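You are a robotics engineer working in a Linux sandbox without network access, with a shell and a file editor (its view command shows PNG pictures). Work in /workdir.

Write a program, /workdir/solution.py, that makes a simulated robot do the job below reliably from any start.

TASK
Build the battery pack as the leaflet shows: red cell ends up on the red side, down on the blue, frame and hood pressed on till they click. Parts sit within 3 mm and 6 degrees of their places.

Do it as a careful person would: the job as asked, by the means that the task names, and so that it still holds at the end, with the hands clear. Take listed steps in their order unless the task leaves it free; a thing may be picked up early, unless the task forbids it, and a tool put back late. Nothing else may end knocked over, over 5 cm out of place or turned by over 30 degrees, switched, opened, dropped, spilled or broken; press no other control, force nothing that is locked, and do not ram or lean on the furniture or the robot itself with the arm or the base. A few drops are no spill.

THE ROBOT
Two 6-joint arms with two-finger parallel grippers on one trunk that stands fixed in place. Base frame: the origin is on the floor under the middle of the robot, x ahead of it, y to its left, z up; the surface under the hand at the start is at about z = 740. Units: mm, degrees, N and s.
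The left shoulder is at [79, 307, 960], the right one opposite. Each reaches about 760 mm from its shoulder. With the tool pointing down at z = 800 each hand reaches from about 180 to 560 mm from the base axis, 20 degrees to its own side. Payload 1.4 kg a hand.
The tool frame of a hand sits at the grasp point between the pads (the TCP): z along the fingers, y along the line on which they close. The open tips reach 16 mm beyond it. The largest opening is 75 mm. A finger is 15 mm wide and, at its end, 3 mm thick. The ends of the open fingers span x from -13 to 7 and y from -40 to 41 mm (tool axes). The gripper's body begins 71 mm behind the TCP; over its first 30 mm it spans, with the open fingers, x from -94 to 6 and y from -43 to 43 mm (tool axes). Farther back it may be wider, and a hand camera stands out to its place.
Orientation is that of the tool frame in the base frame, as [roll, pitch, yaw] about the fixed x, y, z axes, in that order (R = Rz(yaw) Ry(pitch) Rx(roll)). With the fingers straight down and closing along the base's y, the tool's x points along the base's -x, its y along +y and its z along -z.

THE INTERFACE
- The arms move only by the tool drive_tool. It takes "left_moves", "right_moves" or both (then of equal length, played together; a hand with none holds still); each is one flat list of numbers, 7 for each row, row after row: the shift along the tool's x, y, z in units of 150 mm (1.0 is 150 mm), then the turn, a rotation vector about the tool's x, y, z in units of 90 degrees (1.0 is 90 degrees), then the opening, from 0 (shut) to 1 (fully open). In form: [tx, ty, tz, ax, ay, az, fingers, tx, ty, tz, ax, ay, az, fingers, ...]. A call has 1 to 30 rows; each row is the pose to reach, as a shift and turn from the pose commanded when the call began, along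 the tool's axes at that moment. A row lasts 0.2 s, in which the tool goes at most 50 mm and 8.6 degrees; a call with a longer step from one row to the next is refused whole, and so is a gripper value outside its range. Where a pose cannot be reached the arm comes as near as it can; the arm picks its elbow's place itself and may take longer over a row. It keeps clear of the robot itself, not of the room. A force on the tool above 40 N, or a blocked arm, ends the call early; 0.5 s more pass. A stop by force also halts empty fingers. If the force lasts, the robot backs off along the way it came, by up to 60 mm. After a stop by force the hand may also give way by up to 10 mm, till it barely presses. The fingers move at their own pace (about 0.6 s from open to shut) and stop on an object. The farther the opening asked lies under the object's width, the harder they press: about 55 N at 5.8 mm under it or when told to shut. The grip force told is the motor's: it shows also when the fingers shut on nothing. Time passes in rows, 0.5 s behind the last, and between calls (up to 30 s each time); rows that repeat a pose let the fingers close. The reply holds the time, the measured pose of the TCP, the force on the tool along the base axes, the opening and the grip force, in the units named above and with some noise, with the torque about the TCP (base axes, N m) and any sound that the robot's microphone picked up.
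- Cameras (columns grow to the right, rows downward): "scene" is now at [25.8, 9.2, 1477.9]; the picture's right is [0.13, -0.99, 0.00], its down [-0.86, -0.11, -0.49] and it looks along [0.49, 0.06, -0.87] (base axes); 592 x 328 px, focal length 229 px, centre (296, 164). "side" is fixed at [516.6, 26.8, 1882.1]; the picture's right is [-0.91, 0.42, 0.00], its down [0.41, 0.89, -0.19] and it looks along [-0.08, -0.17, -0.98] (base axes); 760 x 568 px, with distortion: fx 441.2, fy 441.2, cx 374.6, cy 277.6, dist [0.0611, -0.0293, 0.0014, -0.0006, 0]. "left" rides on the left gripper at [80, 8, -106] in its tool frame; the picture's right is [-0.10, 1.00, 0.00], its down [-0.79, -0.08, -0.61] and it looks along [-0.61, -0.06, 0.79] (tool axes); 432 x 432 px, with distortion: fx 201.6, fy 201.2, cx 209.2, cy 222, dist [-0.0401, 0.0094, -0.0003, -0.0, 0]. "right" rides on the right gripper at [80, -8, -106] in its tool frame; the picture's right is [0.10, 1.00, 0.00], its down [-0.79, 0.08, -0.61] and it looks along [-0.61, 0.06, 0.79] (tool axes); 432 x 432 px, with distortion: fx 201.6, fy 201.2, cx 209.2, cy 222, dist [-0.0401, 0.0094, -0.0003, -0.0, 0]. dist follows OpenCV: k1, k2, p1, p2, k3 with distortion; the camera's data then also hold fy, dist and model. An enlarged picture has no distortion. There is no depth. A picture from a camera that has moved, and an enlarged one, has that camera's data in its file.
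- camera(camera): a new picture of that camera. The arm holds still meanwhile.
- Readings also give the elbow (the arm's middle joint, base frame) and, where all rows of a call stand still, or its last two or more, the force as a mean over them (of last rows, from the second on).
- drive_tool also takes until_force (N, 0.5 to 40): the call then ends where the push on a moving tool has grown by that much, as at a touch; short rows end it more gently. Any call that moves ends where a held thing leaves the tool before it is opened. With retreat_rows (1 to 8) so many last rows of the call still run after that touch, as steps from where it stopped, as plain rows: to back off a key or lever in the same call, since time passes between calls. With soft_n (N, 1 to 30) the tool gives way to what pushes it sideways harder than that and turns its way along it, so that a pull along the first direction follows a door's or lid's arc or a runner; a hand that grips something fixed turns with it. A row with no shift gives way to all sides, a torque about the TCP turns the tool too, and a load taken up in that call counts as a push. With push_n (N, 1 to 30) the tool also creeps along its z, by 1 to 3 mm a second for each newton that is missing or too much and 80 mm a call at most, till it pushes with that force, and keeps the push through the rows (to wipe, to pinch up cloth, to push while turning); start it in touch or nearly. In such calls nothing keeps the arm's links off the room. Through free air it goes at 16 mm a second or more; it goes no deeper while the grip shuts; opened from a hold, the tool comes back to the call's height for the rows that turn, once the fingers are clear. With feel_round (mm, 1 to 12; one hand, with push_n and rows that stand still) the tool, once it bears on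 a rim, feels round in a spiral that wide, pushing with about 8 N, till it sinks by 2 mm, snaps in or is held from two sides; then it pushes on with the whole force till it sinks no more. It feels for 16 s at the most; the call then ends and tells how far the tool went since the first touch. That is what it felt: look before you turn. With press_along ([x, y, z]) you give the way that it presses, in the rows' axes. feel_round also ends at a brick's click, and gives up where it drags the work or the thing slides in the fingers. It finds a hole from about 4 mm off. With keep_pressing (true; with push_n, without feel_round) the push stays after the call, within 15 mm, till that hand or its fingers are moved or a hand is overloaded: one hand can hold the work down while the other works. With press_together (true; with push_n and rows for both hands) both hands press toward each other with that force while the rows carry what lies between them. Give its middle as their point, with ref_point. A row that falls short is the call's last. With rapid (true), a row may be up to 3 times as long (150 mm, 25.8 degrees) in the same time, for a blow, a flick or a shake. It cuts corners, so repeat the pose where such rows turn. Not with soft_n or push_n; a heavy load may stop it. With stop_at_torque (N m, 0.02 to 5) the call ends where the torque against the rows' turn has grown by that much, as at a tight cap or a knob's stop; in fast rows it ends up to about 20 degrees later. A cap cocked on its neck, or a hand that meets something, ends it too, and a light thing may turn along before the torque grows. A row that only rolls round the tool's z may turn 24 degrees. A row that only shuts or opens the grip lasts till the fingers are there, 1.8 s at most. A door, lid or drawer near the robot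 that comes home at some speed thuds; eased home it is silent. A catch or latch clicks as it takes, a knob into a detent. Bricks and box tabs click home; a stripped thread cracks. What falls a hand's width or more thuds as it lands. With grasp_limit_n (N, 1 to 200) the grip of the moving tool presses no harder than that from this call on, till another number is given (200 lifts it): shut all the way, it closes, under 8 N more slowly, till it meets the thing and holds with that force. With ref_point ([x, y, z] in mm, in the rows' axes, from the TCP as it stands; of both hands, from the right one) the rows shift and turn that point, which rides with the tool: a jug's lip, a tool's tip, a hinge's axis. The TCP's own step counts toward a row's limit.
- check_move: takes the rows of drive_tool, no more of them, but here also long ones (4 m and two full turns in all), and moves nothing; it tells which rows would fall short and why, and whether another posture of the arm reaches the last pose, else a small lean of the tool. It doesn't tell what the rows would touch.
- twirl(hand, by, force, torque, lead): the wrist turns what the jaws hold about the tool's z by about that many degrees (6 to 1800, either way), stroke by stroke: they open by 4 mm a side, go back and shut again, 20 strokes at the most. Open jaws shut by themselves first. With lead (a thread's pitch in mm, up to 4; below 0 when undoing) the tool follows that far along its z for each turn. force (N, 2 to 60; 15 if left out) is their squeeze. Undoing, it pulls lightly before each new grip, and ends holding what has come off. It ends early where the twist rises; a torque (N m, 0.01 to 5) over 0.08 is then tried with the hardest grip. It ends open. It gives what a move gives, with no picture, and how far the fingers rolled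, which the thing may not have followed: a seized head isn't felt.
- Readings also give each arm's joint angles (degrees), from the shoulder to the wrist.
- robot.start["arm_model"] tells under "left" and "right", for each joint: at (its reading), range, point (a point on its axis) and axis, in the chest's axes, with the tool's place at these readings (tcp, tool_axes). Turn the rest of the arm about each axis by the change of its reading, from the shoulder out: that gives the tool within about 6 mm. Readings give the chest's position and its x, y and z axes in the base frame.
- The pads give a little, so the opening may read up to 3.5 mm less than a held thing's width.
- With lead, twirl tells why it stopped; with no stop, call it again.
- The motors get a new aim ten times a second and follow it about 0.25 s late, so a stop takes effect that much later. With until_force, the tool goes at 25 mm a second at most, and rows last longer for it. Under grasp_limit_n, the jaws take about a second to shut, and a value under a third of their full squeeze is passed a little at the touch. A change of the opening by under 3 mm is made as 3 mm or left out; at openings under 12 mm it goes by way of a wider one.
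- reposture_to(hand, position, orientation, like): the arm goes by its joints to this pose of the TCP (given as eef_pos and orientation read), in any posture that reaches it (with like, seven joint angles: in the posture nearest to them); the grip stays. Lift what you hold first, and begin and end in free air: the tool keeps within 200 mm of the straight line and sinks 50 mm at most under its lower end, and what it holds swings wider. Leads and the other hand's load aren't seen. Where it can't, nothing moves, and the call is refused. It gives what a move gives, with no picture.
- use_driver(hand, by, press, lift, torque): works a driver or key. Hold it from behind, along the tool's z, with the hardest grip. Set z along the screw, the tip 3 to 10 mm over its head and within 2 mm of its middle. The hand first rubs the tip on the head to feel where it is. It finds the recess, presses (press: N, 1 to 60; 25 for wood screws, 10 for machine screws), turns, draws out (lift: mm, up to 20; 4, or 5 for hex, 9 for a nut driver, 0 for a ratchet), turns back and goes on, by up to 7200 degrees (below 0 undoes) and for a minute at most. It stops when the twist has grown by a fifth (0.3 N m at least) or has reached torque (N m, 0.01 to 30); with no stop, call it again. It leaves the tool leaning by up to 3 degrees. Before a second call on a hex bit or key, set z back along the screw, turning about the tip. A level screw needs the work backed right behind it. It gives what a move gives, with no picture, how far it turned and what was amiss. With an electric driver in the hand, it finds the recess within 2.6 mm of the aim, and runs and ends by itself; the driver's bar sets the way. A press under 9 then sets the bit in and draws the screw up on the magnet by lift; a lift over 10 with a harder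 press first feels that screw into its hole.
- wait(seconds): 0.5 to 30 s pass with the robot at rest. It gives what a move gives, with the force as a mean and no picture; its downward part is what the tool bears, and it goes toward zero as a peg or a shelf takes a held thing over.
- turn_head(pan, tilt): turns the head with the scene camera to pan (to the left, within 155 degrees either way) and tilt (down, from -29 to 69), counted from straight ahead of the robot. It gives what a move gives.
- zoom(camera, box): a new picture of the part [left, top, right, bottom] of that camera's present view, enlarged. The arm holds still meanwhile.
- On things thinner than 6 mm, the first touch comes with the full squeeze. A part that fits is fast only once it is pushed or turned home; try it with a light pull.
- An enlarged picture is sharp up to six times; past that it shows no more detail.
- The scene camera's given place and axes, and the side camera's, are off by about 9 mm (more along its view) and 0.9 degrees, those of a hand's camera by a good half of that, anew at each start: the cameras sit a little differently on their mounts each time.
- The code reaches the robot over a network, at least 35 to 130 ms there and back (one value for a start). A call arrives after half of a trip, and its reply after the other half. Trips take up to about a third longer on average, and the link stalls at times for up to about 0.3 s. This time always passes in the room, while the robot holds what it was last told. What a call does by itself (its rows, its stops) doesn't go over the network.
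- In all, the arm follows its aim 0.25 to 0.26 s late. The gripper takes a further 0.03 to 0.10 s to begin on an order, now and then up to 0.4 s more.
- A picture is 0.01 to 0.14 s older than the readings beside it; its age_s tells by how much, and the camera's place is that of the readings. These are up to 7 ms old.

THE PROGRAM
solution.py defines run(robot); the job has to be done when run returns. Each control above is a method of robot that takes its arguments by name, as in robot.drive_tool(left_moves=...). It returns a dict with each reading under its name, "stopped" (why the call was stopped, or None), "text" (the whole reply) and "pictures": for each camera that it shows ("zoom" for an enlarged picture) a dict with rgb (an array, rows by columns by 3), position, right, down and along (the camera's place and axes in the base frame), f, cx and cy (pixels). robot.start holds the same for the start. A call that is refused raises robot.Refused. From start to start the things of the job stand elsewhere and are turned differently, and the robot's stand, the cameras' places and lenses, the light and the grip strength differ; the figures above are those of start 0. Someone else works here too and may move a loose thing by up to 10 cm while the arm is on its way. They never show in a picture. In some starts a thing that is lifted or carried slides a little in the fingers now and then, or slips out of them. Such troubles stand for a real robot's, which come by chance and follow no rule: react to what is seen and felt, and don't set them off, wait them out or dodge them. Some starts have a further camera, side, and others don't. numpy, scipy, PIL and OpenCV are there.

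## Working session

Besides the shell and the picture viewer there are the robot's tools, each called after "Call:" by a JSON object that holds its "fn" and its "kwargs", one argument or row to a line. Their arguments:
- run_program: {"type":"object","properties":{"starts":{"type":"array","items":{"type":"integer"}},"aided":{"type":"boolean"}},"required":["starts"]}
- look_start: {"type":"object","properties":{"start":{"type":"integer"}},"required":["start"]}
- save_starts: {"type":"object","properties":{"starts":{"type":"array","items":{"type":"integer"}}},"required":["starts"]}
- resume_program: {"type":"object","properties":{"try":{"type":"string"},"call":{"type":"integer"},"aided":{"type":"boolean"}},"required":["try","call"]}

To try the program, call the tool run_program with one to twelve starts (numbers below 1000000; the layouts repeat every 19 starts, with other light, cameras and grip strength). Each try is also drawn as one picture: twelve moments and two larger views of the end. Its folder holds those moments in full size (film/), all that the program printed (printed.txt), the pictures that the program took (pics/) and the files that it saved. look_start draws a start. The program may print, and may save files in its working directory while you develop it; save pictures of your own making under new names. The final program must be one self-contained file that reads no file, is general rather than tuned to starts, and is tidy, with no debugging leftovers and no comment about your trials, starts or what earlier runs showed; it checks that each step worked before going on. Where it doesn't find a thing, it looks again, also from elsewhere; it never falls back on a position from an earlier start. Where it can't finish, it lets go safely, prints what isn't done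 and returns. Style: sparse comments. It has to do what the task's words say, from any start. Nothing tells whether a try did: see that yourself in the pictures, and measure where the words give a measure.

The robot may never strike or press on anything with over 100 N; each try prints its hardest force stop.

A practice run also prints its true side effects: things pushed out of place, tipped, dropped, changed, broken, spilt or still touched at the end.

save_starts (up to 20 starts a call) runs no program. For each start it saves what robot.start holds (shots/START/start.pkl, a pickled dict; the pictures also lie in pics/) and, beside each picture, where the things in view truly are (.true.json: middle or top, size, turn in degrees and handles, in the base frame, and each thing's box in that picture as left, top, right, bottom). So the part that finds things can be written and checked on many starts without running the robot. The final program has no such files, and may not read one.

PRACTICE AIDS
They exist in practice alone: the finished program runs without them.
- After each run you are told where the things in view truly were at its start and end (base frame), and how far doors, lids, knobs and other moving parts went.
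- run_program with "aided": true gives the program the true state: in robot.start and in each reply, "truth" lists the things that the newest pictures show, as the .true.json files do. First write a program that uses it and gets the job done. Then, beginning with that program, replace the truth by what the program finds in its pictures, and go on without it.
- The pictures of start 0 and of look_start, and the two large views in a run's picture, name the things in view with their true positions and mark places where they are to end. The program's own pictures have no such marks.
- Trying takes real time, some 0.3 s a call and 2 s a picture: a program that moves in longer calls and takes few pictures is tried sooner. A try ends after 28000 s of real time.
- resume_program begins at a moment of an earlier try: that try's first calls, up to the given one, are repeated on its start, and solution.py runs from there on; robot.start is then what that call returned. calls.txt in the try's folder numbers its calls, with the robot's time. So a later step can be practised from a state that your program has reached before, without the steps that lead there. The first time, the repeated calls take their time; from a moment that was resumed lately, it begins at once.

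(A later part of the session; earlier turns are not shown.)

Call:
{"fn": "run_program", "kwargs": {
  "starts": [145,146,147,148,149,150,151,152,153,154,160,296]
}}

```text
start 145: the program ran to its end; ended at 1685 s after 767 calls; force stops 0; side effects: none; picture: runs/060_start145/film.png
truly, at the start (base frame, mm): green pack cell middle [563.0, 60.0, 775.0], turned 19.0 degrees; green pack cell middle [483.0, -40.0, 775.0], turned 91.0 degrees; green pack cell middle [500.0, 65.0, 775.0], turned 178.0 degrees; green pack cell middle [484.0, 221.0, 779.0], turned -105.0 degrees; green pack cell middle [449.0, 282.0, 779.0], turned -105.0 degrees; green pack cell middle [510.0, 317.0, 779.0], turned -105.0 degrees; red bus bar middle [419.0, -493.0, 754.0], turned 51.0 degrees; blue bus bar middle [369.0, -95.0, 754.0], turned -14.0 degrees; green circuit board middle [398.0, -294.0, 749.0], turned 60.0 degrees; white spacer frame middle [552.0, -215.0, 749.0], turned 150.0 degrees; clear pack hood middle [642.0, -390.0, 773.0], turned 73.0 degrees; yellow cell holder middle [473.0, 275.0, 751.0], turned -105.0 degrees; thing middle [521.0, 565.0, 778.0], turned -90.0 degrees; pack base middle [580.0, -40.0, 781.0], turned -90.0 degrees; thing middle [627.0, 565.0, 778.0], turned -90.0 degrees
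truly, at the end (base frame, mm): green pack cell middle [567.0, -40.0, 789.0], turned 12.0 degrees; green pack cell middle [567.0, -66.0, 789.0], turned 80.0 degrees; green pack cell middle [567.0, -14.0, 789.0], turned 170.0 degrees; green pack cell middle [593.0, -66.0, 789.0], turned -146.0 degrees; green pack cell middle [593.0, -14.0, 789.0], turned -134.0 degrees; green pack cell middle [593.0, -40.0, 789.0], turned -146.0 degrees; red bus bar middle [566.0, -40.0, 838.0], turned -90.0 degrees; blue bus bar middle [592.0, -40.0, 838.0], turned -90.0 degrees; green circuit board middle [579.0, -40.0, 842.0], turned -90.0 degrees; white spacer frame middle [580.0, -40.0, 822.0], turned 90.0 degrees; clear pack hood middle [782.0, -445.0, 790.0], turned 170.0 degrees
Setback: the right arm was stopped
Setback: the fingers missed the hood
Setback: the hood is not where it was
Setback: the hood is not where it was
Setback: the hood is not where it was
Setback: the hood is not where it was
Setback: the hood is not where it was
Setback: no grip reaches the hood
Setback: the hood is not where it was
Setback: no grip reaches the hood
Setback: no grip reaches the hood
Setback: no grip reaches the hood
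Setback: no grip reaches the hood
Setback: the hood is not where it was
Setback: the hood is not where it was
Setback: the hood is not where it was
Not done: hood

start 146: the program ran to its end; ended at 816 s after 456 calls; force stops 0; side effects: none; picture: runs/060_start146/film.png
truly, at the start (base frame, mm): green pack cell middle [629.0, 63.0, 775.0], turned -51.0 degrees; green pack cell middle [489.0, 49.0, 775.0], turned -92.0 degrees; green pack cell middle [595.0, 12.0, 775.0], turned 7.0 degrees; green pack cell middle [521.0, 113.0, 779.0], turned -83.0 degrees; green pack cell middle [466.0, 156.0, 779.0], turned -83.0 degrees; green pack cell middle [510.0, 212.0, 779.0], turned -83.0 degrees; red bus bar middle [507.0, -421.0, 754.0], turned 54.0 degrees; blue bus bar middle [647.0, -311.0, 754.0], turned -69.0 degrees; green circuit board middle [482.0, -96.0, 749.0], turned -117.0 degrees; white spacer frame middle [333.0, -116.0, 749.0], turned 115.0 degrees; clear pack hood middle [331.0, -307.0, 773.0], turned 85.0 degrees; thing middle [571.0, 465.0, 778.0], turned -90.0 degrees; yellow cell holder middle [490.0, 159.0, 751.0], turned -83.0 degrees; pack base middle [630.0, -140.0, 781.0], turned -90.0 degrees; thing middle [571.0, 675.0, 778.0], turned -90.0 degrees; thing middle [677.0, 465.0, 778.0], turned -90.0 degrees
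truly, at the end (base frame, mm): green pack cell middle [617.0, -114.0, 789.0], turned -60.0 degrees; green pack cell middle [617.0, -140.0, 789.0], turned -109.0 degrees; green pack cell middle [617.0, -166.0, 789.0], turned -10.0 degrees; green pack cell middle [643.0, -166.0, 789.0], turned -114.0 degrees; green pack cell middle [643.0, -140.0, 789.0], turned -124.0 degrees; green pack cell middle [643.0, -114.0, 789.0], turned -103.0 degrees; red bus bar middle [617.0, -140.0, 838.0], turned -91.0 degrees; blue bus bar middle [643.0, -140.0, 838.0], turned -90.0 degrees; green circuit board middle [631.0, -141.0, 842.0], turned -90.0 degrees; white spacer frame middle [630.0, -140.0, 822.0], turned 90.0 degrees; clear pack hood middle [630.0, -140.0, 824.0], turned 91.0 degrees
The pack is built.

start 147: the program ran to its end; ended at 1084 s after 559 calls; force stops 0; side effects: none; picture: runs/060_start147/film.png
truly, at the start (base frame, mm): green pack cell middle [528.0, 654.0, 775.0], turned -154.0 degrees; green pack cell middle [516.0, 372.0, 775.0], turned 18.0 degrees; green pack cell middle [406.0, 261.0, 775.0], turned -151.0 degrees; green pack cell middle [428.0, 398.0, 779.0], turned -87.0 degrees; green pack cell middle [376.0, 446.0, 779.0], turned -87.0 degrees; green pack cell middle [423.0, 498.0, 779.0], turned -87.0 degrees; red bus bar middle [458.0, -92.0, 754.0], turned 68.0 degrees; blue bus bar middle [402.0, 161.0, 754.0], turned 95.0 degrees; green circuit board middle [499.0, 69.0, 749.0], turned -23.0 degrees; white spacer frame middle [538.0, -87.0, 749.0], turned -97.0 degrees; clear pack hood middle [739.0, -105.0, 773.0], turned -34.0 degrees; yellow cell holder middle [401.0, 447.0, 751.0], turned -87.0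 degrees; thing middle [569.0, -345.0, 779.0], turned -90.0 degrees; thing middle [677.0, -345.0, 779.0], turned -90.0 degrees
truly, at the end (base frame, mm): green pack cell middle [617.0, 286.0, 789.0], turned 166.0 degrees; green pack cell middle [617.0, 260.0, 789.0], turned -2.0 degrees; green pack cell middle [617.0, 234.0, 789.0], turned -151.0 degrees; green pack cell middle [643.0, 234.0, 789.0], turned -119.0 degrees; green pack cell middle [643.0, 286.0, 789.0], turned -120.0 degrees; green pack cell middle [643.0, 260.0, 789.0], turned -121.0 degrees; red bus bar middle [617.0, 260.0, 838.0], turned -90.0 degrees; blue bus bar middle [643.0, 260.0, 838.0], turned -90.0 degrees; green circuit board middle [630.0, 260.0, 842.0], turned -90.0 degrees; white spacer frame middle [630.0, 260.0, 822.0], turned -90.0 degrees; clear pack hood middle [630.0, 260.0, 824.0], turned 89.0 degrees
Setback: the red bus bar is not where it was
The pack is built.

start 148: the program ran to its end; ended at 909 s after 495 calls; force stops 0; side effects: none; picture: runs/060_start148/film.png
truly, at the start (base frame, mm): green pack cell middle [671.0, 223.0, 775.0], turned -95.0 degrees; green pack cell middle [615.0, 351.0, 775.0], turned -135.0 degrees; green pack cell middle [359.0, 362.0, 775.0], turned 93.0 degrees; green pack cell middle [526.0, 289.0, 779.0], turned -98.0 degrees; green pack cell middle [483.0, 345.0, 779.0], turned -98.0 degrees; green pack cell middle [540.0, 388.0, 779.0], turned -98.0 degrees; red bus bar middle [414.0, -347.0, 754.0], turned -61.0 degrees; blue bus bar middle [394.0, -82.0, 754.0], turned -5.0 degrees; green circuit board middle [489.0, 135.0, 749.0], turned -141.0 degrees; white spacer frame middle [535.0,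 -107.0, 749.0], turned -142.0 degrees; clear pack hood middle [553.0, -250.0, 773.0], turned -48.0 degrees; thing middle [569.0, -545.0, 779.0], turned -90.0 degrees; yellow cell holder middle [508.0, 342.0, 751.0], turned -98.0 degrees; thing middle [571.0, 665.0, 778.0], turned -90.0 degrees
truly, at the end (base frame, mm): green pack cell middle [617.0, 34.0, 789.0], turned -118.0 degrees; green pack cell middle [617.0, 60.0, 789.0], turned -165.0 degrees; green pack cell middle [617.0, 86.0, 789.0], turned 34.0 degrees; green pack cell middle [643.0, 60.0, 789.0], turned -124.0 degrees; green pack cell middle [643.0, 86.0, 789.0], turned -141.0 degrees; green pack cell middle [643.0, 34.0, 789.0], turned -148.0 degrees; red bus bar middle [617.0, 60.0, 838.0], turned -90.0 degrees; blue bus bar middle [643.0, 60.0, 838.0], turned -90.0 degrees; green circuit board middle [630.0, 60.0, 842.0], turned -90.0 degrees; white spacer frame middle [630.0, 60.0, 822.0], turned -90.0 degrees; clear pack hood middle [630.0, 60.0, 824.0], turned 89.0 degrees
The pack is built.

start 149: the program ran to its end; ended at 794 s after 382 calls; force stops 0; side effects: none; picture: runs/060_start149/film.png
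truly, at the start (base frame, mm): green pack cell middle [399.0, 304.0, 775.0], turned -75.0 degrees; green pack cell middle [427.0, 19.0, 775.0], turned 3.0 degrees; green pack cell middle [450.0, -63.0, 775.0], turned -168.0 degrees; green pack cell middle [618.0, 187.0, 779.0], turned -67.0 degrees; green pack cell middle [552.0, 213.0, 779.0], turned -67.0 degrees; green pack cell middle [578.0, 279.0, 779.0], turned -67.0 degrees; red bus bar middle [437.0, -468.0, 754.0], turned 68.0 degrees; blue bus bar middle [398.0, -294.0, 754.0], turned 86.0 degrees; green circuit board middle [314.0, -45.0, 749.0], turned 83.0 degrees; white spacer frame middle [534.0, -278.0, 749.0], turned -86.0 degrees; clear pack hood middle [663.0, -275.0, 773.0], turned 9.0 degrees; thing middle [521.0, 565.0, 778.0], turned -90.0 degrees; pack base middle [580.0, -40.0, 781.0], turned -90.0 degrees; thing middle [627.0, 565.0, 778.0], turned -90.0 degrees; yellow cell holder middle [575.0, 223.0, 751.0], turned -67.0 degrees
truly, at the end (base frame, mm): green pack cell middle [399.0, 304.0, 775.0], turned -75.0 degrees; green pack cell middle [427.0, 19.0, 775.0], turned 3.0 degrees; green pack cell middle [450.0, -63.0, 775.0], turned -168.0 degrees; green pack cell middle [593.0, -66.0, 789.0], turned -101.0 degrees; green pack cell middle [592.0, -40.0, 789.0], turned -83.0 degrees; green pack cell middle [815.0, 453.0, 751.0], turned -121.0 degrees; red bus bar middle [437.0, -468.0, 754.0], turned 68.0 degrees; blue bus bar middle [398.0, -294.0, 754.0], turned 86.0 degrees; green circuit board middle [314.0, -45.0, 749.0], turned 83.0 degrees; white spacer frame middle [534.0, -278.0, 749.0], turned -86.0 degrees; clear pack hood middle [663.0, -275.0, 773.0], turned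 9.0 degrees
Setback: the left arm was stopped
Setback: the left arm was stopped
Setback: no grip reaches the cell with its red end down
Setback: no grip reaches the cell with its red end down
Setback: no grip reaches the cell with its red end down
Setback: no grip reaches the cell with its red end down
Setback: no grip reaches the cell with its red end down
Setback: no grip reaches the cell with its red end down
Setback: no grip reaches the cell with its red end down
Setback: no grip reaches the cell with its red end down
Setback: no grip reaches the cell with its red end down
Setback: no grip reaches the cell with its red end down
Setback: no grip reaches the cell with its red end down
Setback: no grip reaches the cell with its red end down
Setback: no grip reaches the cell with its red end down
Setback: no grip reaches the cell with its red end down
Setback: no grip reaches the cell with its red end down
Setback: no grip reaches the cell with its red end down
Not done: cell with its red end down, cell with its red end up, cell with its red end up, cell with its red end up, frame, blue bus bar, red bus bar, circuit board, hood

start 150: the program ran to its end; ended at 904 s after 528 calls; force stops 0; side effects: none; picture: runs/060_start150/film.png
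truly, at the start (base frame, mm): green pack cell middle [520.0, 97.0, 775.0], turned -70.0 degrees; green pack cell middle [518.0, 197.0, 775.0], turned -157.0 degrees; green pack cell middle [540.0, -17.0, 775.0], turned -53.0 degrees; green pack cell middle [582.0, 299.0, 779.0], turned -75.0 degrees; green pack cell middle [521.0, 334.0, 779.0], turned -75.0 degrees; green pack cell middle [556.0, 395.0, 779.0], turned -75.0 degrees; red bus bar middle [404.0, -360.0, 754.0], turned -142.0 degrees; blue bus bar middle [495.0, -65.0, 754.0], turned 9.0 degrees; green circuit board middle [437.0, 41.0, 749.0], turned -104.0 degrees; white spacer frame middle [416.0, -208.0, 749.0], turned -7.0 degrees; clear pack hood middle [652.0, -211.0, 773.0], turned -111.0 degrees; yellow cell holder middle [545.0, 341.0, 751.0], turned -75.0 degrees; pack base middle [630.0, 60.0, 781.0], turned -90.0 degrees; thing middle [571.0, 665.0, 778.0], turned -90.0 degrees
truly, at the end (base frame, mm): green pack cell middle [616.0, 60.0, 789.0], turned -68.0 degrees; green pack cell middle [616.0, 34.0, 789.0], turned -177.0 degrees; green pack cell middle [617.0, 86.0, 789.0], turned -42.0 degrees; green pack cell middle [642.0, 34.0, 789.0], turned -84.0 degrees; green pack cell middle [643.0, 61.0, 789.0], turned -101.0 degrees; green pack cell middle [642.0, 87.0, 789.0], turned -103.0 degrees; red bus bar middle [616.0, 60.0, 838.0], turned -90.0 degrees; blue bus bar middle [642.0, 60.0, 838.0], turned -90.0 degrees; green circuit board middle [630.0, 59.0, 842.0], turned -90.0 degrees; white spacer frame middle [629.0, 60.0, 822.0], turned 90.0 degrees; clear pack hood middle [629.0, 60.0, 824.0], turned 89.0 degrees
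Setback: the circuit board is not where it was
The pack is built.

start 151: the program ran to its end; ended at 934 s after 508 calls; force stops 0; side effects: none; picture: runs/060_start151/film.png
truly, at the start (base frame, mm): green pack cell middle [517.0, 149.0, 775.0], turned 120.0 degrees; green pack cell middle [606.0, 273.0, 775.0], turned -102.0 degrees; green pack cell middle [410.0, 202.0, 775.0], turned -2.0 degrees; green pack cell middle [484.0, 305.0, 779.0], turned -69.0 degrees; green pack cell middle [419.0, 334.0, 779.0], turned -69.0 degrees; green pack cell middle [449.0, 399.0, 779.0], turned -69.0 degrees; red bus bar middle [560.0, -198.0, 754.0], turned -32.0 degrees; blue bus bar middle [467.0, 69.0, 754.0], turned 79.0 degrees; green circuit board middle [375.0, 55.0, 749.0], turned 120.0 degrees; white spacer frame middle [368.0, -119.0, 749.0], turned -165.0 degrees; clear pack hood middle [668.0, -365.0, 773.0], turned -34.0 degrees; yellow cell holder middle [443.0, 343.0, 751.0], turned -69.0 degrees; pack base middle [630.0, 60.0, 781.0], turned -90.0 degrees; thing middle [571.0, 665.0, 778.0], turned -90.0 degrees
truly, at the end (base frame, mm): green pack cell middle [617.0, 35.0, 789.0], turned 89.0 degrees; green pack cell middle [617.0, 61.0, 789.0], turned -122.0 degrees; green pack cell middle [617.0, 86.0, 789.0], turned -3.0 degrees; green pack cell middle [643.0, 60.0, 789.0], turned -78.0 degrees; green pack cell middle [643.0, 87.0, 789.0], turned -90.0 degrees; green pack cell middle [643.0, 34.0, 789.0], turned -89.0 degrees; red bus bar middle [617.0, 61.0, 838.0], turned -90.0 degrees; blue bus bar middle [643.0, 60.0, 838.0], turned -90.0 degrees; green circuit board middle [631.0, 61.0, 842.0], turned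 -90.0 degrees; white spacer frame middle [630.0, 60.0, 822.0], turned -90.0 degrees; clear pack hood middle [630.0, 60.0, 824.0], turned 89.0 degrees
The pack is built.

start 152: the program ran to its end; ended at 1020 s after 572 calls; force stops 0; side effects: none; picture: runs/060_start152/film.png
truly, at the start (base frame, mm): green pack cell middle [613.0, 86.0, 775.0], turned -39.0 degrees; green pack cell middle [519.0, 355.0, 775.0], turned -179.0 degrees; green pack cell middle [417.0, -35.0, 775.0], turned 68.0 degrees; green pack cell middle [500.0, 143.0, 779.0], turned -95.0 degrees; green pack cell middle [454.0, 197.0, 779.0], turned -95.0 degrees; green pack cell middle [508.0, 242.0, 779.0], turned -95.0 degrees; red bus bar middle [463.0, -233.0, 754.0], turned -24.0 degrees; blue bus bar middle [423.0, -150.0, 754.0], turned -162.0 degrees; green circuit board middle [425.0, -397.0, 749.0], turned 97.0 degrees; white spacer frame middle [318.0, 59.0, 749.0], turned -158.0 degrees; clear pack hood middle [553.0, -473.0, 773.0], turned 1.0 degrees; thing middle [521.0, 565.0, 778.0], turned -90.0 degrees; yellow cell holder middle [479.0, 195.0, 751.0], turned -95.0 degrees; pack base middle [580.0, -40.0, 781.0], turned -90.0 degrees; thing middle [627.0, 565.0, 778.0], turned -90.0 degrees
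truly, at the end (base frame, mm): green pack cell middle [567.0, -14.0, 789.0], turned -50.0 degrees; green pack cell middle [567.0, -40.0, 789.0], turned 142.0 degrees; green pack cell middle [567.0, -66.0, 789.0], turned 48.0 degrees; green pack cell middle [593.0, -40.0, 789.0], turned -120.0 degrees; green pack cell middle [593.0, -66.0, 789.0], turned -124.0 degrees; green pack cell middle [593.0, -14.0, 789.0], turned -114.0 degrees; red bus bar middle [567.0, -39.0, 838.0], turned -91.0 degrees; blue bus bar middle [593.0, -39.0, 838.0], turned -90.0 degrees; green circuit board middle [580.0, -39.0, 842.0], turned -90.0 degrees; white spacer frame middle [580.0, -40.0, 822.0], turned 90.0 degrees; clear pack hood middle [580.0, -40.0, 824.0], turned 90.0 degrees
The pack is built.

start 153: the program ran to its end; ended at 806 s after 473 calls; force stops 0; side effects: none; picture: runs/060_start153/film.png
truly, at the start (base frame, mm): green pack cell middle [473.0, 95.0, 775.0], turned -139.0 degrees; green pack cell middle [627.0, 187.0, 775.0], turned -171.0 degrees; green pack cell middle [333.0, -35.0, 775.0], turned 83.0 degrees; green pack cell middle [441.0, 266.0, 779.0], turned -70.0 degrees; green pack cell middle [377.0, 296.0, 779.0], turned -70.0 degrees; green pack cell middle [407.0, 360.0, 779.0], turned -70.0 degrees; red bus bar middle [471.0, -81.0, 754.0], turned -29.0 degrees; blue bus bar middle [641.0, -379.0, 754.0], turned 163.0 degrees; green circuit board middle [579.0, -251.0, 749.0], turned -173.0 degrees; white spacer frame middle [264.0, -144.0, 749.0], turned 89.0 degrees; clear pack hood middle [449.0, -201.0, 773.0], turned 154.0 degrees; yellow cell holder middle [401.0, 304.0, 751.0], turned -70.0 degrees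; thing middle [519.0, -595.0, 779.0], turned -90.0 degrees; pack base middle [580.0, 10.0, 781.0], turned -90.0 degrees; thing middle [627.0, -595.0, 779.0], turned -90.0 degrees
truly, at the end (base frame, mm): green pack cell middle [567.0, 11.0, 789.0], turned -140.0 degrees; green pack cell middle [567.0, -16.0, 789.0], turned 168.0 degrees; green pack cell middle [567.0, 36.0, 789.0], turned 103.0 degrees; green pack cell middle [593.0, 10.0, 789.0], turned -85.0 degrees; green pack cell middle [593.0, 36.0, 789.0], turned -102.0 degrees; green pack cell middle [593.0, -16.0, 789.0], turned -101.0 degrees; red bus bar middle [567.0, 10.0, 838.0], turned -89.0 degrees; blue bus bar middle [592.0, 10.0, 838.0], turned -89.0 degrees; green circuit board middle [579.0, 10.0, 842.0], turned -90.0 degrees; white spacer frame middle [580.0, 10.0, 822.0], turned 91.0 degrees; clear pack hood middle [580.0, 10.0, 824.0], turned 90.0 degrees
The pack is built.

start 154: the program ran to its end; ended at 902 s after 504 calls; force stops 0; side effects: none; picture: runs/060_start154/film.png
truly, at the start (base frame, mm): green pack cell middle [457.0, 298.0, 775.0], turned -2.0 degrees; green pack cell middle [441.0, 24.0, 775.0], turned 162.0 degrees; green pack cell middle [647.0, 108.0, 775.0], turned -110.0 degrees; green pack cell middle [485.0, 140.0, 779.0], turned -90.0 degrees; green pack cell middle [435.0, 190.0, 779.0], turned -90.0 degrees; green pack cell middle [485.0, 240.0, 779.0], turned -90.0 degrees; red bus bar middle [444.0, -323.0, 754.0], turned -161.0 degrees; blue bus bar middle [453.0, -153.0, 754.0], turned 105.0 degrees; green circuit board middle [355.0, -200.0, 749.0], turned 82.0 degrees; white spacer frame middle [495.0, -516.0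, 749.0], turned 145.0 degrees; clear pack hood middle [224.0, -263.0, 773.0], turned 104.0 degrees; thing middle [521.0, 515.0, 778.0], turned -90.0 degrees; yellow cell holder middle [460.0, 190.0, 751.0], turned -90.0 degrees; pack base middle [580.0, -90.0, 781.0], turned -90.0 degrees; thing middle [627.0, 515.0, 778.0], turned -90.0 degrees; thing middle [521.0, 725.0, 778.0], turned -90.0 degrees
truly, at the end (base frame, mm): green pack cell middle [567.0, -63.0, 789.0], turned -42.0 degrees; green pack cell middle [567.0, -89.0, 789.0], turned 142.0 degrees; green pack cell middle [567.0, -115.0, 789.0], turned -130.0 degrees; green pack cell middle [593.0, -89.0, 789.0], turned -109.0 degrees; green pack cell middle [593.0, -116.0, 789.0], turned -121.0 degrees; green pack cell middle [593.0, -64.0, 789.0], turned -130.0 degrees; red bus bar middle [567.0, -89.0, 838.0], turned -90.0 degrees; blue bus bar middle [593.0, -89.0, 838.0], turned -90.0 degrees; green circuit board middle [580.0, -89.0, 842.0], turned -90.0 degrees; white spacer frame middle [580.0, -89.0, 822.0], turned -90.0 degrees; clear pack hood middle [580.0, -89.0, 824.0], turned 90.0 degrees
The pack is built.

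start 160: the program ran to its end; ended at 1134 s after 626 calls; force stops 0; side effects: none; picture: runs/060_start160/film.png
truly, at the start (base frame, mm): green pack cell middle [706.0, 105.0, 775.0], turned 11.0 degrees; green pack cell middle [619.0, 76.0, 775.0], turned -162.0 degrees; green pack cell middle [495.0, 59.0, 775.0], turned -165.0 degrees; green pack cell middle [572.0, 216.0, 779.0], turned -68.0 degrees; green pack cell middle [507.0, 243.0, 779.0], turned -68.0 degrees; green pack cell middle [535.0, 308.0, 779.0], turned -68.0 degrees; red bus bar middle [561.0, -386.0, 754.0], turned 90.0 degrees; blue bus bar middle [473.0, -495.0, 754.0], turned -119.0 degrees; green circuit board middle [429.0, -223.0, 749.0], turned 83.0 degrees; white spacer frame middle [511.0, -97.0, 749.0], turned -17.0 degrees; clear pack hood middle [675.0, -334.0, 773.0], turned -152.0 degrees; yellow cell holder middle [530.0, 253.0, 751.0], turned -68.0 degrees; thing middle [621.0, 565.0, 778.0], turned -90.0 degrees
truly, at the end (base frame, mm): green pack cell middle [667.0, -15.0, 789.0], turned -11.0 degrees; green pack cell middle [667.0, -66.0, 789.0], turned -169.0 degrees; green pack cell middle [667.0, -41.0, 789.0], turned 175.0 degrees; green pack cell middle [693.0, -66.0, 789.0], turned -98.0 degrees; green pack cell middle [694.0, -40.0, 789.0], turned -101.0 degrees; green pack cell middle [693.0, -14.0, 789.0], turned -87.0 degrees; red bus bar middle [667.0, -40.0, 838.0], turned -91.0 degrees; blue bus bar middle [693.0, -40.0, 838.0], turned -91.0 degrees; green circuit board middle [679.0, -40.0, 842.0], turned -91.0 degrees; white spacer frame middle [680.0, -40.0, 822.0], turned 89.0 degrees; clear pack hood middle [680.0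, -40.0, 824.0], turned 90.0 degrees
Setback: the fingers missed the frame
Setback: the fingers missed the frame
The pack is built.

start 296: the program ran to its end; ended at 1288 s after 654 calls; force stops 0; side effects: none; picture: runs/060_start296/film.png
truly, at the start (base frame, mm): green pack cell middle [351.0, -31.0, 775.0], turned 24.0 degrees; green pack cell middle [639.0, 47.0, 775.0], turned 121.0 degrees; green pack cell middle [562.0, 160.0, 775.0], turned -179.0 degrees; green pack cell middle [504.0, 139.0, 779.0], turned -88.0 degrees; green pack cell middle [452.0, 187.0, 779.0], turned -88.0 degrees; green pack cell middle [500.0, 239.0, 779.0], turned -88.0 degrees; red bus bar middle [779.0, -210.0, 754.0], turned -179.0 degrees; blue bus bar middle [383.0, -342.0, 754.0], turned 68.0 degrees; green circuit board middle [491.0, -60.0, 749.0], turned 131.0 degrees; white spacer frame middle [531.0, -264.0, 749.0], turned -58.0 degrees; clear pack hood middle [505.0, -411.0, 773.0], turned -22.0 degrees; thing middle [571.0, 515.0, 778.0], turned -90.0 degrees; yellow cell holder middle [477.0, 188.0, 751.0], turned -88.0 degrees; thing middle [569.0, -695.0, 779.0], turned -90.0 degrees
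truly, at the end (base frame, mm): green pack cell middle [617.0, -116.0, 789.0], turned 4.0 degrees; green pack cell middle [617.0, -90.0, 789.0], turned 90.0 degrees; green pack cell middle [617.0, -64.0, 789.0], turned 171.0 degrees; green pack cell middle [643.0, -90.0, 789.0], turned -101.0 degrees; green pack cell middle [642.0, -116.0, 789.0], turned -124.0 degrees; green pack cell middle [642.0, -64.0, 789.0], turned -106.0 degrees; red bus bar middle [617.0, -90.0, 838.0], turned -90.0 degrees; blue bus bar middle [643.0, -90.0, 838.0], turned -89.0 degrees; green circuit board middle [631.0, -90.0, 842.0], turned -90.0 degrees; white spacer frame middle [630.0, -90.0, 822.0], turned -90.0 degrees; clear pack hood middle [630.0, -90.0, 824.0], turned 90.0 degrees
Setback: the right arm was stopped
Setback: the right arm was stopped
Setback: the right arm was stopped
Setback: the right arm was stopped
Setback: the right arm was stopped
The pack is built.
```

```bash
cd /workdir; cat pm.py; ls runs/060_start149 runs/060_start149/pics | head -30; head -20 runs/060_start149/calls.txt; grep -n -i "stop" runs/060_start149/calls.txt | head; grep -n -i "stop" runs/060_start145/calls.txt | head;  grep -n -i "stop" runs/060_start296/calls.txt | head
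```

```text
# pm.py RUN_start OUT cols scale callA callB | call list : montage of the pictures taken in these calls
import sys,glob,os
from PIL import Image,ImageDraw
d='runs/'+sys.argv[1];calls=[l.split() for l in open(d+'/calls.txt')]
pc=[int(c[0]) for c in calls if c[3] in('zoom','camera')]
fs=sorted([f for f in glob.glob(d+'/pics/*.png') if not os.path.basename(f).startswith('000_')],key=lambda f:int(os.path.basename(f).split('_')[0]))
print(len(pc),len(fs));m=dict(zip(pc,fs))
a=list(map(int,sys.argv[5:]));want=[c for c in pc if a[0]<=c<=a[1]] if len(a)==2 else a
cols,sc=int(sys.argv[3]),float(sys.argv[4]);ims=[]
for c in want:
    i=Image.open(m[c]).convert('RGB');i=i.resize((int(i.width*sc),int(i.height*sc)),Image.LANCZOS).rotate(180);ImageDraw.Draw(i).text((3,3),str(c),fill='yellow');ims.append(i)
w=max(i.width for i in ims);h=max(i.height for i in ims);M=Image.new('RGB',(w*cols,h*-(-len(ims)//cols)))
for k,i in enumerate(ims): M.paste(i,(k%cols*w,k//cols*h))
M.save(sys.argv[2])
runs/060_start149:
calls.txt
film
film.png
pics
printed.txt
solution.py

runs/060_start149/pics:
000_left.json
000_left.png
000_right.json
000_right.png
000_scene.json
000_scene.png
000_side.json
000_side.png
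004_scene.json
004_scene.png
005_zoom.json
005_zoom.png
006_zoom.json
006_zoom.png
007_zoom.json
007_zoom.png
008_zoom.json
008_zoom.png
009_zoom.json
009_zoom.png
010_zoom.json
1 1.4 s reposture_to
2 3.3 s reposture_to
3 4.6 s turn_head
4 4.7 s camera
5 4.7 s zoom
6 4.8 s zoom
7 4.8 s zoom
8 4.9 s zoom
9 4.9 s zoom
10 5.0 s zoom
11 5.1 s zoom
12 5.1 s zoom
13 19.7 s drive_tool
14 21.5 s drive_tool
15 22.8 s drive_tool
16 22.9 s zoom
17 27.4 s drive_tool
18 27.4 s zoom
19 31.1 s drive_tool
20 31.1 s zoom
```

View /workdir/runs/060_start149/film.png

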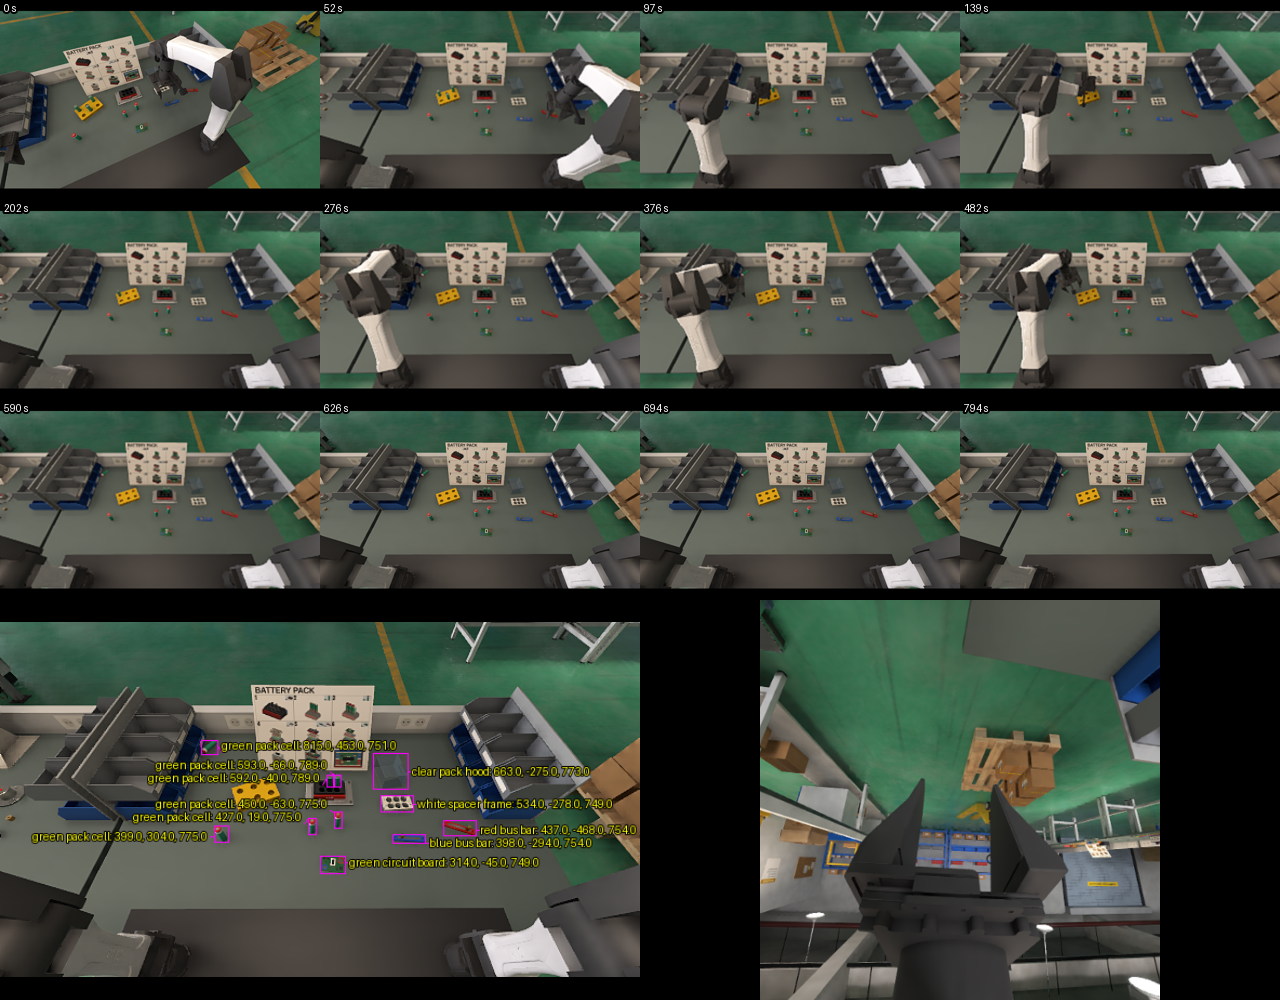

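View /workdir/runs/060_start145/film.png

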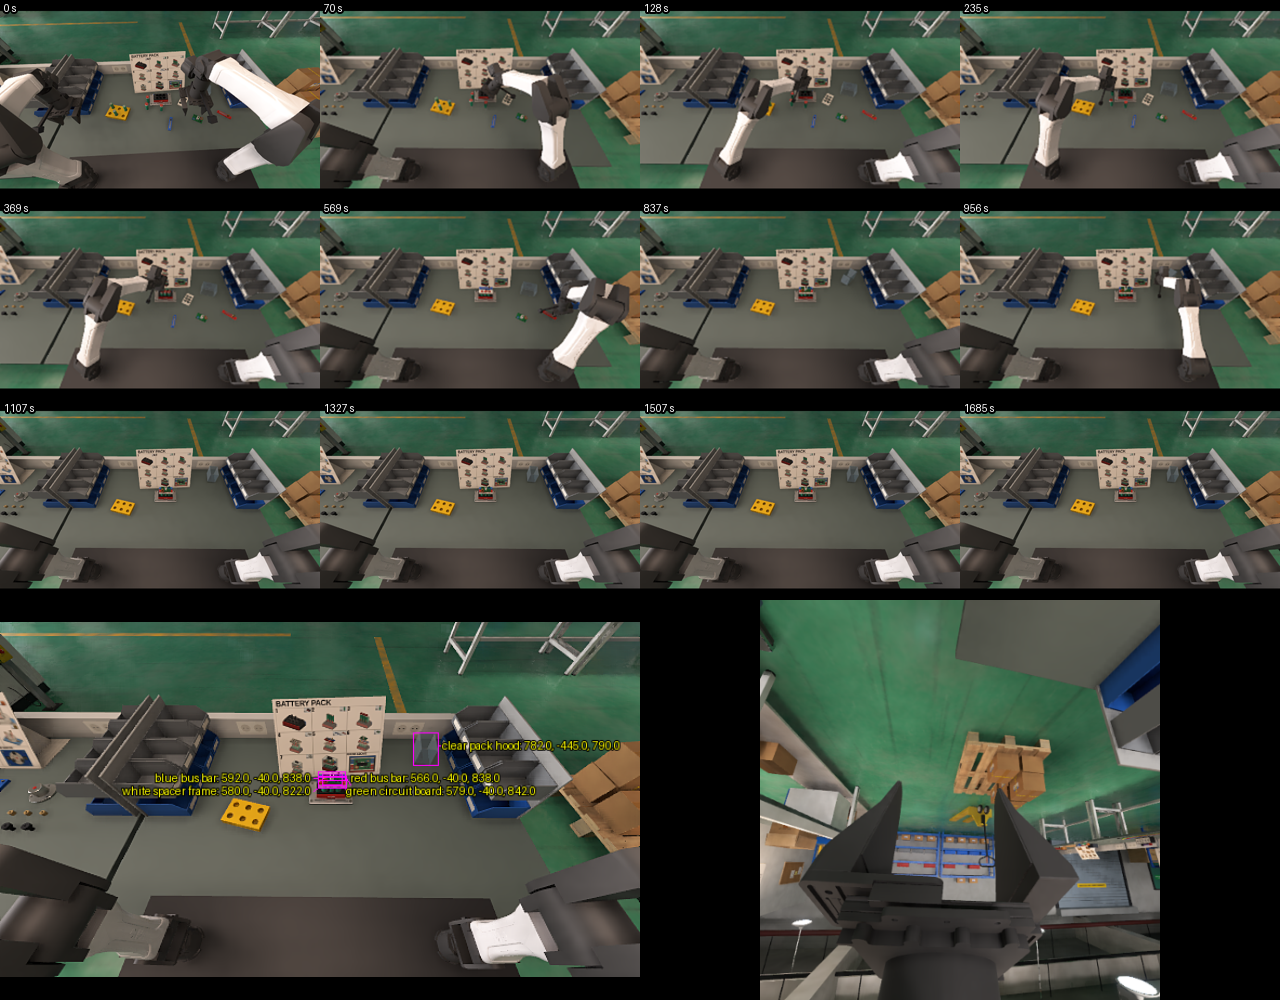

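```bash
cd /workdir; python3 - <<'E'
for r in ('149','145'):
    L=[l.split() for l in open(f'runs/060_start{r}/calls.txt')]
    print(r,[(l[0],l[1]) for l in L if l[3]=='turn_head'])
E
sed -n 95,200p runs/060_start149/calls.txt | awk '{printf "%s:%s:%s ",$1,$2,substr($4,1,1)}'
```

```text
149 [('3', '4.6'), ('119', '204.5'), ('145', '255.1'), ('159', '286.9'), ('173', '319.6'), ('189', '355.2'), ('203', '387.8'), ('219', '423.3'), ('233', '455.6'), ('249', '490.8'), ('263', '523.4'), ('279', '559.0'), ('293', '591.5'), ('309', '626.4'), ('323', '658.7'), ('339', '693.8'), ('353', '726.1'), ('369', '762.0')]
145 [('3', '4.7'), ('451', '839.5'), ('480', '907.2'), ('511', '985.8'), ('542', '1062.8'), ('557', '1107.0'), ('574', '1153.5'), ('590', '1193.7'), ('605', '1237.2'), ('621', '1281.7'), ('638', '1326.7'), ('652', '1369.7'), ('669', '1416.2'), ('686', '1460.7'), ('703', '1506.6'), ('718', '1550.3'), ('734', '1593.4'), ('751', '1640.8')]
95:162.2:z 96:164.5:d 97:164.6:z 98:166.5:d 99:168.8:d 100:168.9:z 101:170.6:d 102:173.6:d 103:173.6:z 104:178.2:d 105:178.3:z 106:181.1:d 107:181.2:z 108:184.1:d 109:184.2:z 110:185.8:d 111:185.9:z 112:187.5:d 113:189.7:d 114:191.4:d 115:194.4:d 116:195.2:r 117:201.7:d 118:203.5:d 119:204.5:t 120:204.6:c 121:204.6:z 122:204.7:z 123:204.8:z 124:204.8:z 125:204.9:z 126:204.9:z 127:205.0:z 128:205.0:z 129:223.3:d 130:226.4:d 131:226.5:z 132:229.3:d 133:229.4:z 134:232.2:d 135:232.3:z 136:233.9:d 137:237.7:d 138:237.8:z 139:239.9:d 140:241.5:d 141:244.4:d 142:245.2:r 143:251.1:d 144:254.1:d 145:255.1:t 146:255.2:c 147:255.2:z 148:255.3:z 149:255.4:z 150:255.4:z 151:255.5:z 152:255.5:z 153:255.6:z 154:255.6:z 155:275.5:d 156:275.6:z 157:279.5:d 158:285.9:d 159:286.9:t 160:287.0:c 161:287.0:z 162:287.1:z 163:287.2:z 164:287.2:z 165:287.3:z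 166:287.3:z 167:287.4:z 168:287.4:z 169:307.9:d 170:308.0:z 171:311.9:d 172:318.6:d 173:319.6:t 174:319.7:c 175:319.7:z 176:319.8:z 177:319.8:z 178:319.9:z 179:319.9:z 180:320.0:z 181:320.1:z 182:320.1:z 183:340.6:d 184:342.2:d 185:342.2:z 186:346.2:d 187:352.8:d 188:354.1:d 189:355.2:t 190:355.2:c 191:355.3:z 192:355.4:z 193:355.4:z 194:355.5:z 195:355.5:z 196:355.6:z 197:355.6:z 198:355.7:z 199:376.1:d 200:376.2:z 
```

```bash
cd /workdir; cat arm.py
```

```text
from plan import *  #dev
from trace_ import *  #dev

PLAY = np.array([.3, .5, .5, .6, .35, .3])  # degrees by which a joint trails its command
WEIGHTS = dict(plus=.68, minus=.68, frame=.3, red=.3, blue=.3, board=.2, hood=1.2)


class Trouble(Exception):
    """A step went wrong and has to be begun again."""


class Arm:
    """One arm. Its joints and its foot truly lie off from the readings by a bias that the pictures teach."""

    def __init__(self, robot, name):
        self.robot, self.name, self.side = robot, name, 1 if name == 'left' else -1
        self.origin = np.array([60, 300 * self.side, 960.])
        self.bias, self.trusted, self.lead = np.zeros(9), np.zeros(9), np.array([-PLAY, PLAY])
        self.held, self.hold, self.hop, self.gripped, self.clicks = None, None, None, 0, 0
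        self.note(robot.start)
        self.aim, self.opening, self.unsure, self.seen_at, self.shunned = self.q, 75., True, self.q, []
        if name not in robot.start.get('pictures', {}): robot.start.setdefault('pictures', {}).update(robot.camera(camera=name)['pictures'])  #dev
        self.lens = robot.start['pictures'][name]
        self.mount = inv(self.tcp) @ camera_pose(self.lens)
        self.hand, self.calibrated, self.parked = Hand(self.mount), False, False

    def note(self, reply):
        turn = Rotation.from_euler('xyz', reply[self.name + '_orientation'], degrees=True)
        self.q = ik(self.origin, pose(turn.as_matrix(), reply[self.name + '_eef_pos']))[0]
        self.width = reply[self.name + '_width']
        self.force = np.array(reply.get(self.name + '_mean force', reply[self.name + '_ft_force']))  #dev
        self.reply = reply

    @property
    def offset(self):
        return self.bias[:6]

    @property
    def foot(self):
        return self.origin + self.bias[6:]

    @property
    def tcp(self):
        return fk(self.foot, self.q + self.offset)

    def azimuth(self, point):
        return np.arctan2(point[1] - self.foot[1], point[0] - self.foot[0]) / DEG

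    def reach(self, T):
        q, room = ik(self.foot, T)
        read = q - self.offset
        bend = np.maximum(read[..., 2] - 13.76, 0) * DEG
        return q, np.minimum(np.minimum(room, 516 * (1 - np.cos(bend / 2)) + 3),
                             2 * np.minimum(read - JOINT_LOW, JOINT_HIGH - read).min(-1))

    def jump(self, q):
        """Go by the joints, which also settles where the arm is commanded to be."""
        T = fk(self.origin, q)
        angles = Rotation.from_matrix(T[:3, :3]).as_euler('xyz', degrees=True)
        self.note(self.robot.reposture_to(hand=self.name, position=T[:3, 3].tolist(), orientation=angles.tolist(),
                                          like=list(self.reply[self.name + '_joint angles'])))
        self.aim, self.unsure = q, False

    def drive(self, aims, opening=None):
        """Command these joint angles, one row each."""
        self.opening = self.opening if opening is None else float(np.clip(opening, 0, 75))
        pending, calls, last = list(aims)[::-1], [], self.aim
        while pending:
            step = untwist(inv(fk(0, last)) @ fk(0, pending[-1]))
            if norm(step[:3]) > 47 or norm(step[3:]) > 7.6:
                pending.append((last + pending[-1]) / 2)
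                continue
            if not calls or len(calls[-1]) == 30 or norm(calls[-1][-1][1][3:]) > 82:
                calls.append([])
                back = inv(fk(0, last))
            last = pending.pop()
            calls[-1].append((last, untwist(back @ fk(0, last))))
        for rows in calls:
            moves = [np.r_[move / ((150,) * 3 + (90,) * 3), self.opening / 75] for _, move in rows]
            self.note(self.robot.drive_tool(**{self.name + '_moves': np.concatenate(moves).tolist()}))
            self.aim, self.parked = rows[-1][0], False
            self.clicks += bool(re.search('heard:.*(snap|click)', self.reply['text']))
            extra(self.reply)  #dev
            if self.reply['stopped'] or re.search('out of reach|leant', self.reply['text']):
                self.aim, self.unsure = self.q, True
                raise Trouble('the %s arm %s' % (self.name, 'was stopped' if self.reply['stopped'] else 'fell short'))

    def give(self, force, point, q=None):
        """How far the command must lie beyond the joints for the tool's point to push with that force."""
        return jacobian(self.q + self.offset if q is None else q, point)[:3].T @ force / STIFFNESS

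    def follow(self, qs, opening=None, free=True, press=0):
        """Move through these true postures, leading each joint by its play, and bear down with so many newtons."""
        sag = self.give((0, 0, -press), PAD[1], qs[-1])
        if self.held:
            sag = self.give((0, 0, WEIGHTS[self.held.kind]), apply(inv(self.hold), self.held.middle), qs[-1])
        qs = np.array(qs) - self.offset
        still = np.abs(qs - self.q).max(0) < .05
        lead, last, aims = np.clip(self.aim - self.q - sag, *self.lead), self.q, []
        lead[2:4] = self.lead[:, 2:4].mean(0)
        for q in qs:
            moving = (np.abs(q - last) > .004) & ~still
            lead = np.where(moving, np.where(q > last, self.lead[1], self.lead[0]), lead)
            aims.append(np.where(still, self.q, q) + lead + sag)
            last = q
        before = self.q
        self.drive(aims + aims[-1:], opening)
        lag = self.aim - self.q - sag
        self.unsure |= free and bool((np.abs(lag - lead)[~still] > 1.3).any())
        if free and not self.unsure:
            for way, known in zip((-1, 1), self.lead):
                sure = (lead == known) & ~still
                known[sure] += ((lag - known) * np.where(np.abs(self.q - before) < .1, .7, .3))[sure]
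                known[:] = way * np.clip(way * known, -.3, 1.5)
        log('    mv', self.name[0], 'dq', last - before, 'err', self.q - last, 'lag', lag, level=2)  #dev
        log('    LAG', self.side, *(self.q), *np.sign(lead - self.lead.mean(0)) * ~still, *lag, *(last - before), int(free), int(bool(self.held)))  #dev

    def glide(self, T, pace=8, **how):
        """Straight to T, gently at both ends; pace is in mm or twice degrees for a row."""
        start = self.tcp
        step = untwist(inv(start) @ T)
        t = np.linspace(0, 1, 4 + int(1.5 * max(norm(step[:3]), 2 * norm(step[3:])) / pace))[1:]
        qs, room = ik(self.foot, np.array([start @ twist(step * k) for k in t * t * (3 - 2 * t)]))
        if room.min() < -3:
            raise Trouble('a pose is out of the reach of the %s arm' % self.name)
        self.follow(qs, **how)

    def rise(self, up):
        """Straight up or, at full stretch, up and toward the shoulder."""
        inward = (self.foot - self.tcp[:3, 3]) * (1, 1, 0)
        for back in (0, .3, .6, 1.2):
            T = shift(*(inward * back / norm(inward) + (0, 0, 1)) * up) @ self.tcp
            if self.reach(T)[1] > min(self.reach(self.tcp)[1] - .5, 2):
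                return self.glide(T, 5.5, free=False)

    def sweep(self, qs, opening=None):
        """Along a planned path, gently at both ends."""
        qs = np.r_[[self.q + self.offset], qs]
        Ts = np.array([fk(0, q) for q in qs])
        far = np.maximum(norm(np.diff(Ts[:, :3, 3], axis=0)), 5 * np.abs(np.diff(qs, axis=0)).max(1))
        far = np.r_[0, np.cumsum(far)]
        t = np.linspace(0, 1, 5 + int(far[-1] / (18 if self.held else 24)))[1:]
        at = far[-1] * t * t * (3 - 2 * t)
        self.follow(np.array([np.interp(at, far, joint) for joint in qs.T]).T, opening)

    def nudge(self, T, point, height, turn):
        """Bring a point of the tool to its place in T with as few joints as the leeway in height and turn allows."""
        q = self.q + self.offset
        now, goal = self.tcp @ shift(*point), T @ shift(*point)
        wanted = np.r_[goal[:3, 3] - now[:3, 3], now[:3, :3] @ untwist(inv(now) @ goal)[3:]]
        leeway = np.array([.25, .25, height, turn, turn, turn])
        J = jacobian(q, point) / leeway[:, None]
        for joints in ([4, 5], [2, 4, 5], [1, 2, 4, 5], [1, 2, 3, 4, 5], [0, 1, 2, 4, 5], [0, 1, 2, 3, 4, 5]):
            step = np.zeros(6)
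            step[joints] = np.linalg.lstsq(J[:, joints], wanted / leeway, rcond=1e-4)[0]
            if np.abs(J @ step - wanted / leeway).max() < 1:
                break
        if np.abs(step).max() > 4:
            return self.glide(T, 4)
        self.follow([q + step * k for k in (.1, .4, .8, 1)])

    def downhill(self, point):
        """Shift of a point of the tool for each mm that the shoulder alone lowers it, and the degrees that takes."""
        way = jacobian(self.q + self.offset, point)[:3, 1]
        return way / -way[2], 1 / -way[2]

    def sink(self, point, depth):
        """Lower a point with the shoulder alone, as the wrist sticks and jumps."""
        step = np.eye(6)[1] * self.downhill(point)[1] * depth
        self.follow([self.q + self.offset + step * k for k in np.linspace(0, 1, 6)[1:]], free=False)

    def push(self, force, point):
        """Press down with a point of the tool, beyond the joints' play, and ease off again."""
        per_newton = self.give((.08 * (force > 8), 0, -1), point)
        play = np.where(per_newton > 0, self.lead[1], self.lead[0]) * np.minimum(np.abs(per_newton) / .15, 1)
        ramp = np.r_[force * np.array([.1, .3, .55, .8, 1, 1, 1, 1]), np.minimum(force, (force * .6, force * .3, 1))]
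        start = apply(self.tcp, point)  #dev
        self.drive([self.q + play + per_newton * f for f in ramp])
        self.drive([self.q] * 2)
        log('    push', force, 'moved', apply(self.tcp, point) - start, 'clicks', self.clicks)  #dev

    def set_fingers(self, opening):
        self.drive([self.aim] * 4, opening)

    def enlarged(self, box):
        return self.robot.zoom(camera=self.name, box=[float(v) for v in box])['pictures']['zoom']

    def zoom(self, box):
        view = View(self.enlarged(box))
        view.cam = self.tcp @ self.mount
        return view

    def wide_view(self):
        size = min(self.lens['rgb'].shape[:2]) - 12
        steps = np.linspace(6, size - 144, 3)
        tiles = [self.enlarged((x, y, x + 150, y + 150)) for x in steps for y in steps]
        view = View(stitch(self.enlarged((6, 6, size + 6, size + 6)), tiles))
        view.cam = self.tcp @ self.mount
        pickle.dump(view.rgb, open('wide%d.pkl' % len(glob.glob('wide*')), 'wb')); snap('wide', view, [])  #dev
        return view

    def pixels(self, points):
        X = apply(inv(self.tcp @ self.mount), points)
        return X[:, :2] / np.maximum(X[:, 2:], 20) * self.lens['f'] + (self.lens['cx'], self.lens['cy'])

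    def has_in_view(self, thing):
        uv = self.pixels(apply(thing.T, thing.shape.corners()))
        return ((uv > 0) & (uv < self.lens['rgb'].shape[1::-1])).all(1).mean() > .7

    def look(self, points):
        """An enlarged picture that holds these points of the room."""
        uv, size = self.pixels(points), np.array(self.lens['rgb'].shape[1::-1])
        lo, hi = np.clip(uv.min(0), 0, size), np.clip(uv.max(0), 0, size)
        side = np.clip((hi - lo).max() + 8, 76, size.min() - 60)
        corner = np.clip((lo + hi - side) / 2, 0, size - side)
        return self.zoom(np.r_[corner, corner + side])

    def find_mount(self):
        """Where the camera truly sits, from how it sees the fingers."""
        self.set_fingers(55)
        centre = np.array([self.lens['cx'], self.lens['cy']])
        view = self.zoom(np.r_[centre - (75, 55), centre + (75, 95)])
        shape, T = finger_outline(self.width), inv(self.mount)
        guess = slide(view, shape, [shift(0, 0, z) @ T for z in range(-18, 19, 3)], 70)
        T, quality, _ = refine(view, shape, guess, (6, 6, 6, .5, .5, .5), reach=(8, 5, 3, 3), prior=T)
        log('mount', self.name, untwist(self.mount @ T), quality)  #dev
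        snap('mount', view, [(shape, T)])  #dev
        if quality > .55:
            self.mount, self.calibrated = inv(T), True
            self.hand = Hand(self.mount)
        return self.calibrated
```

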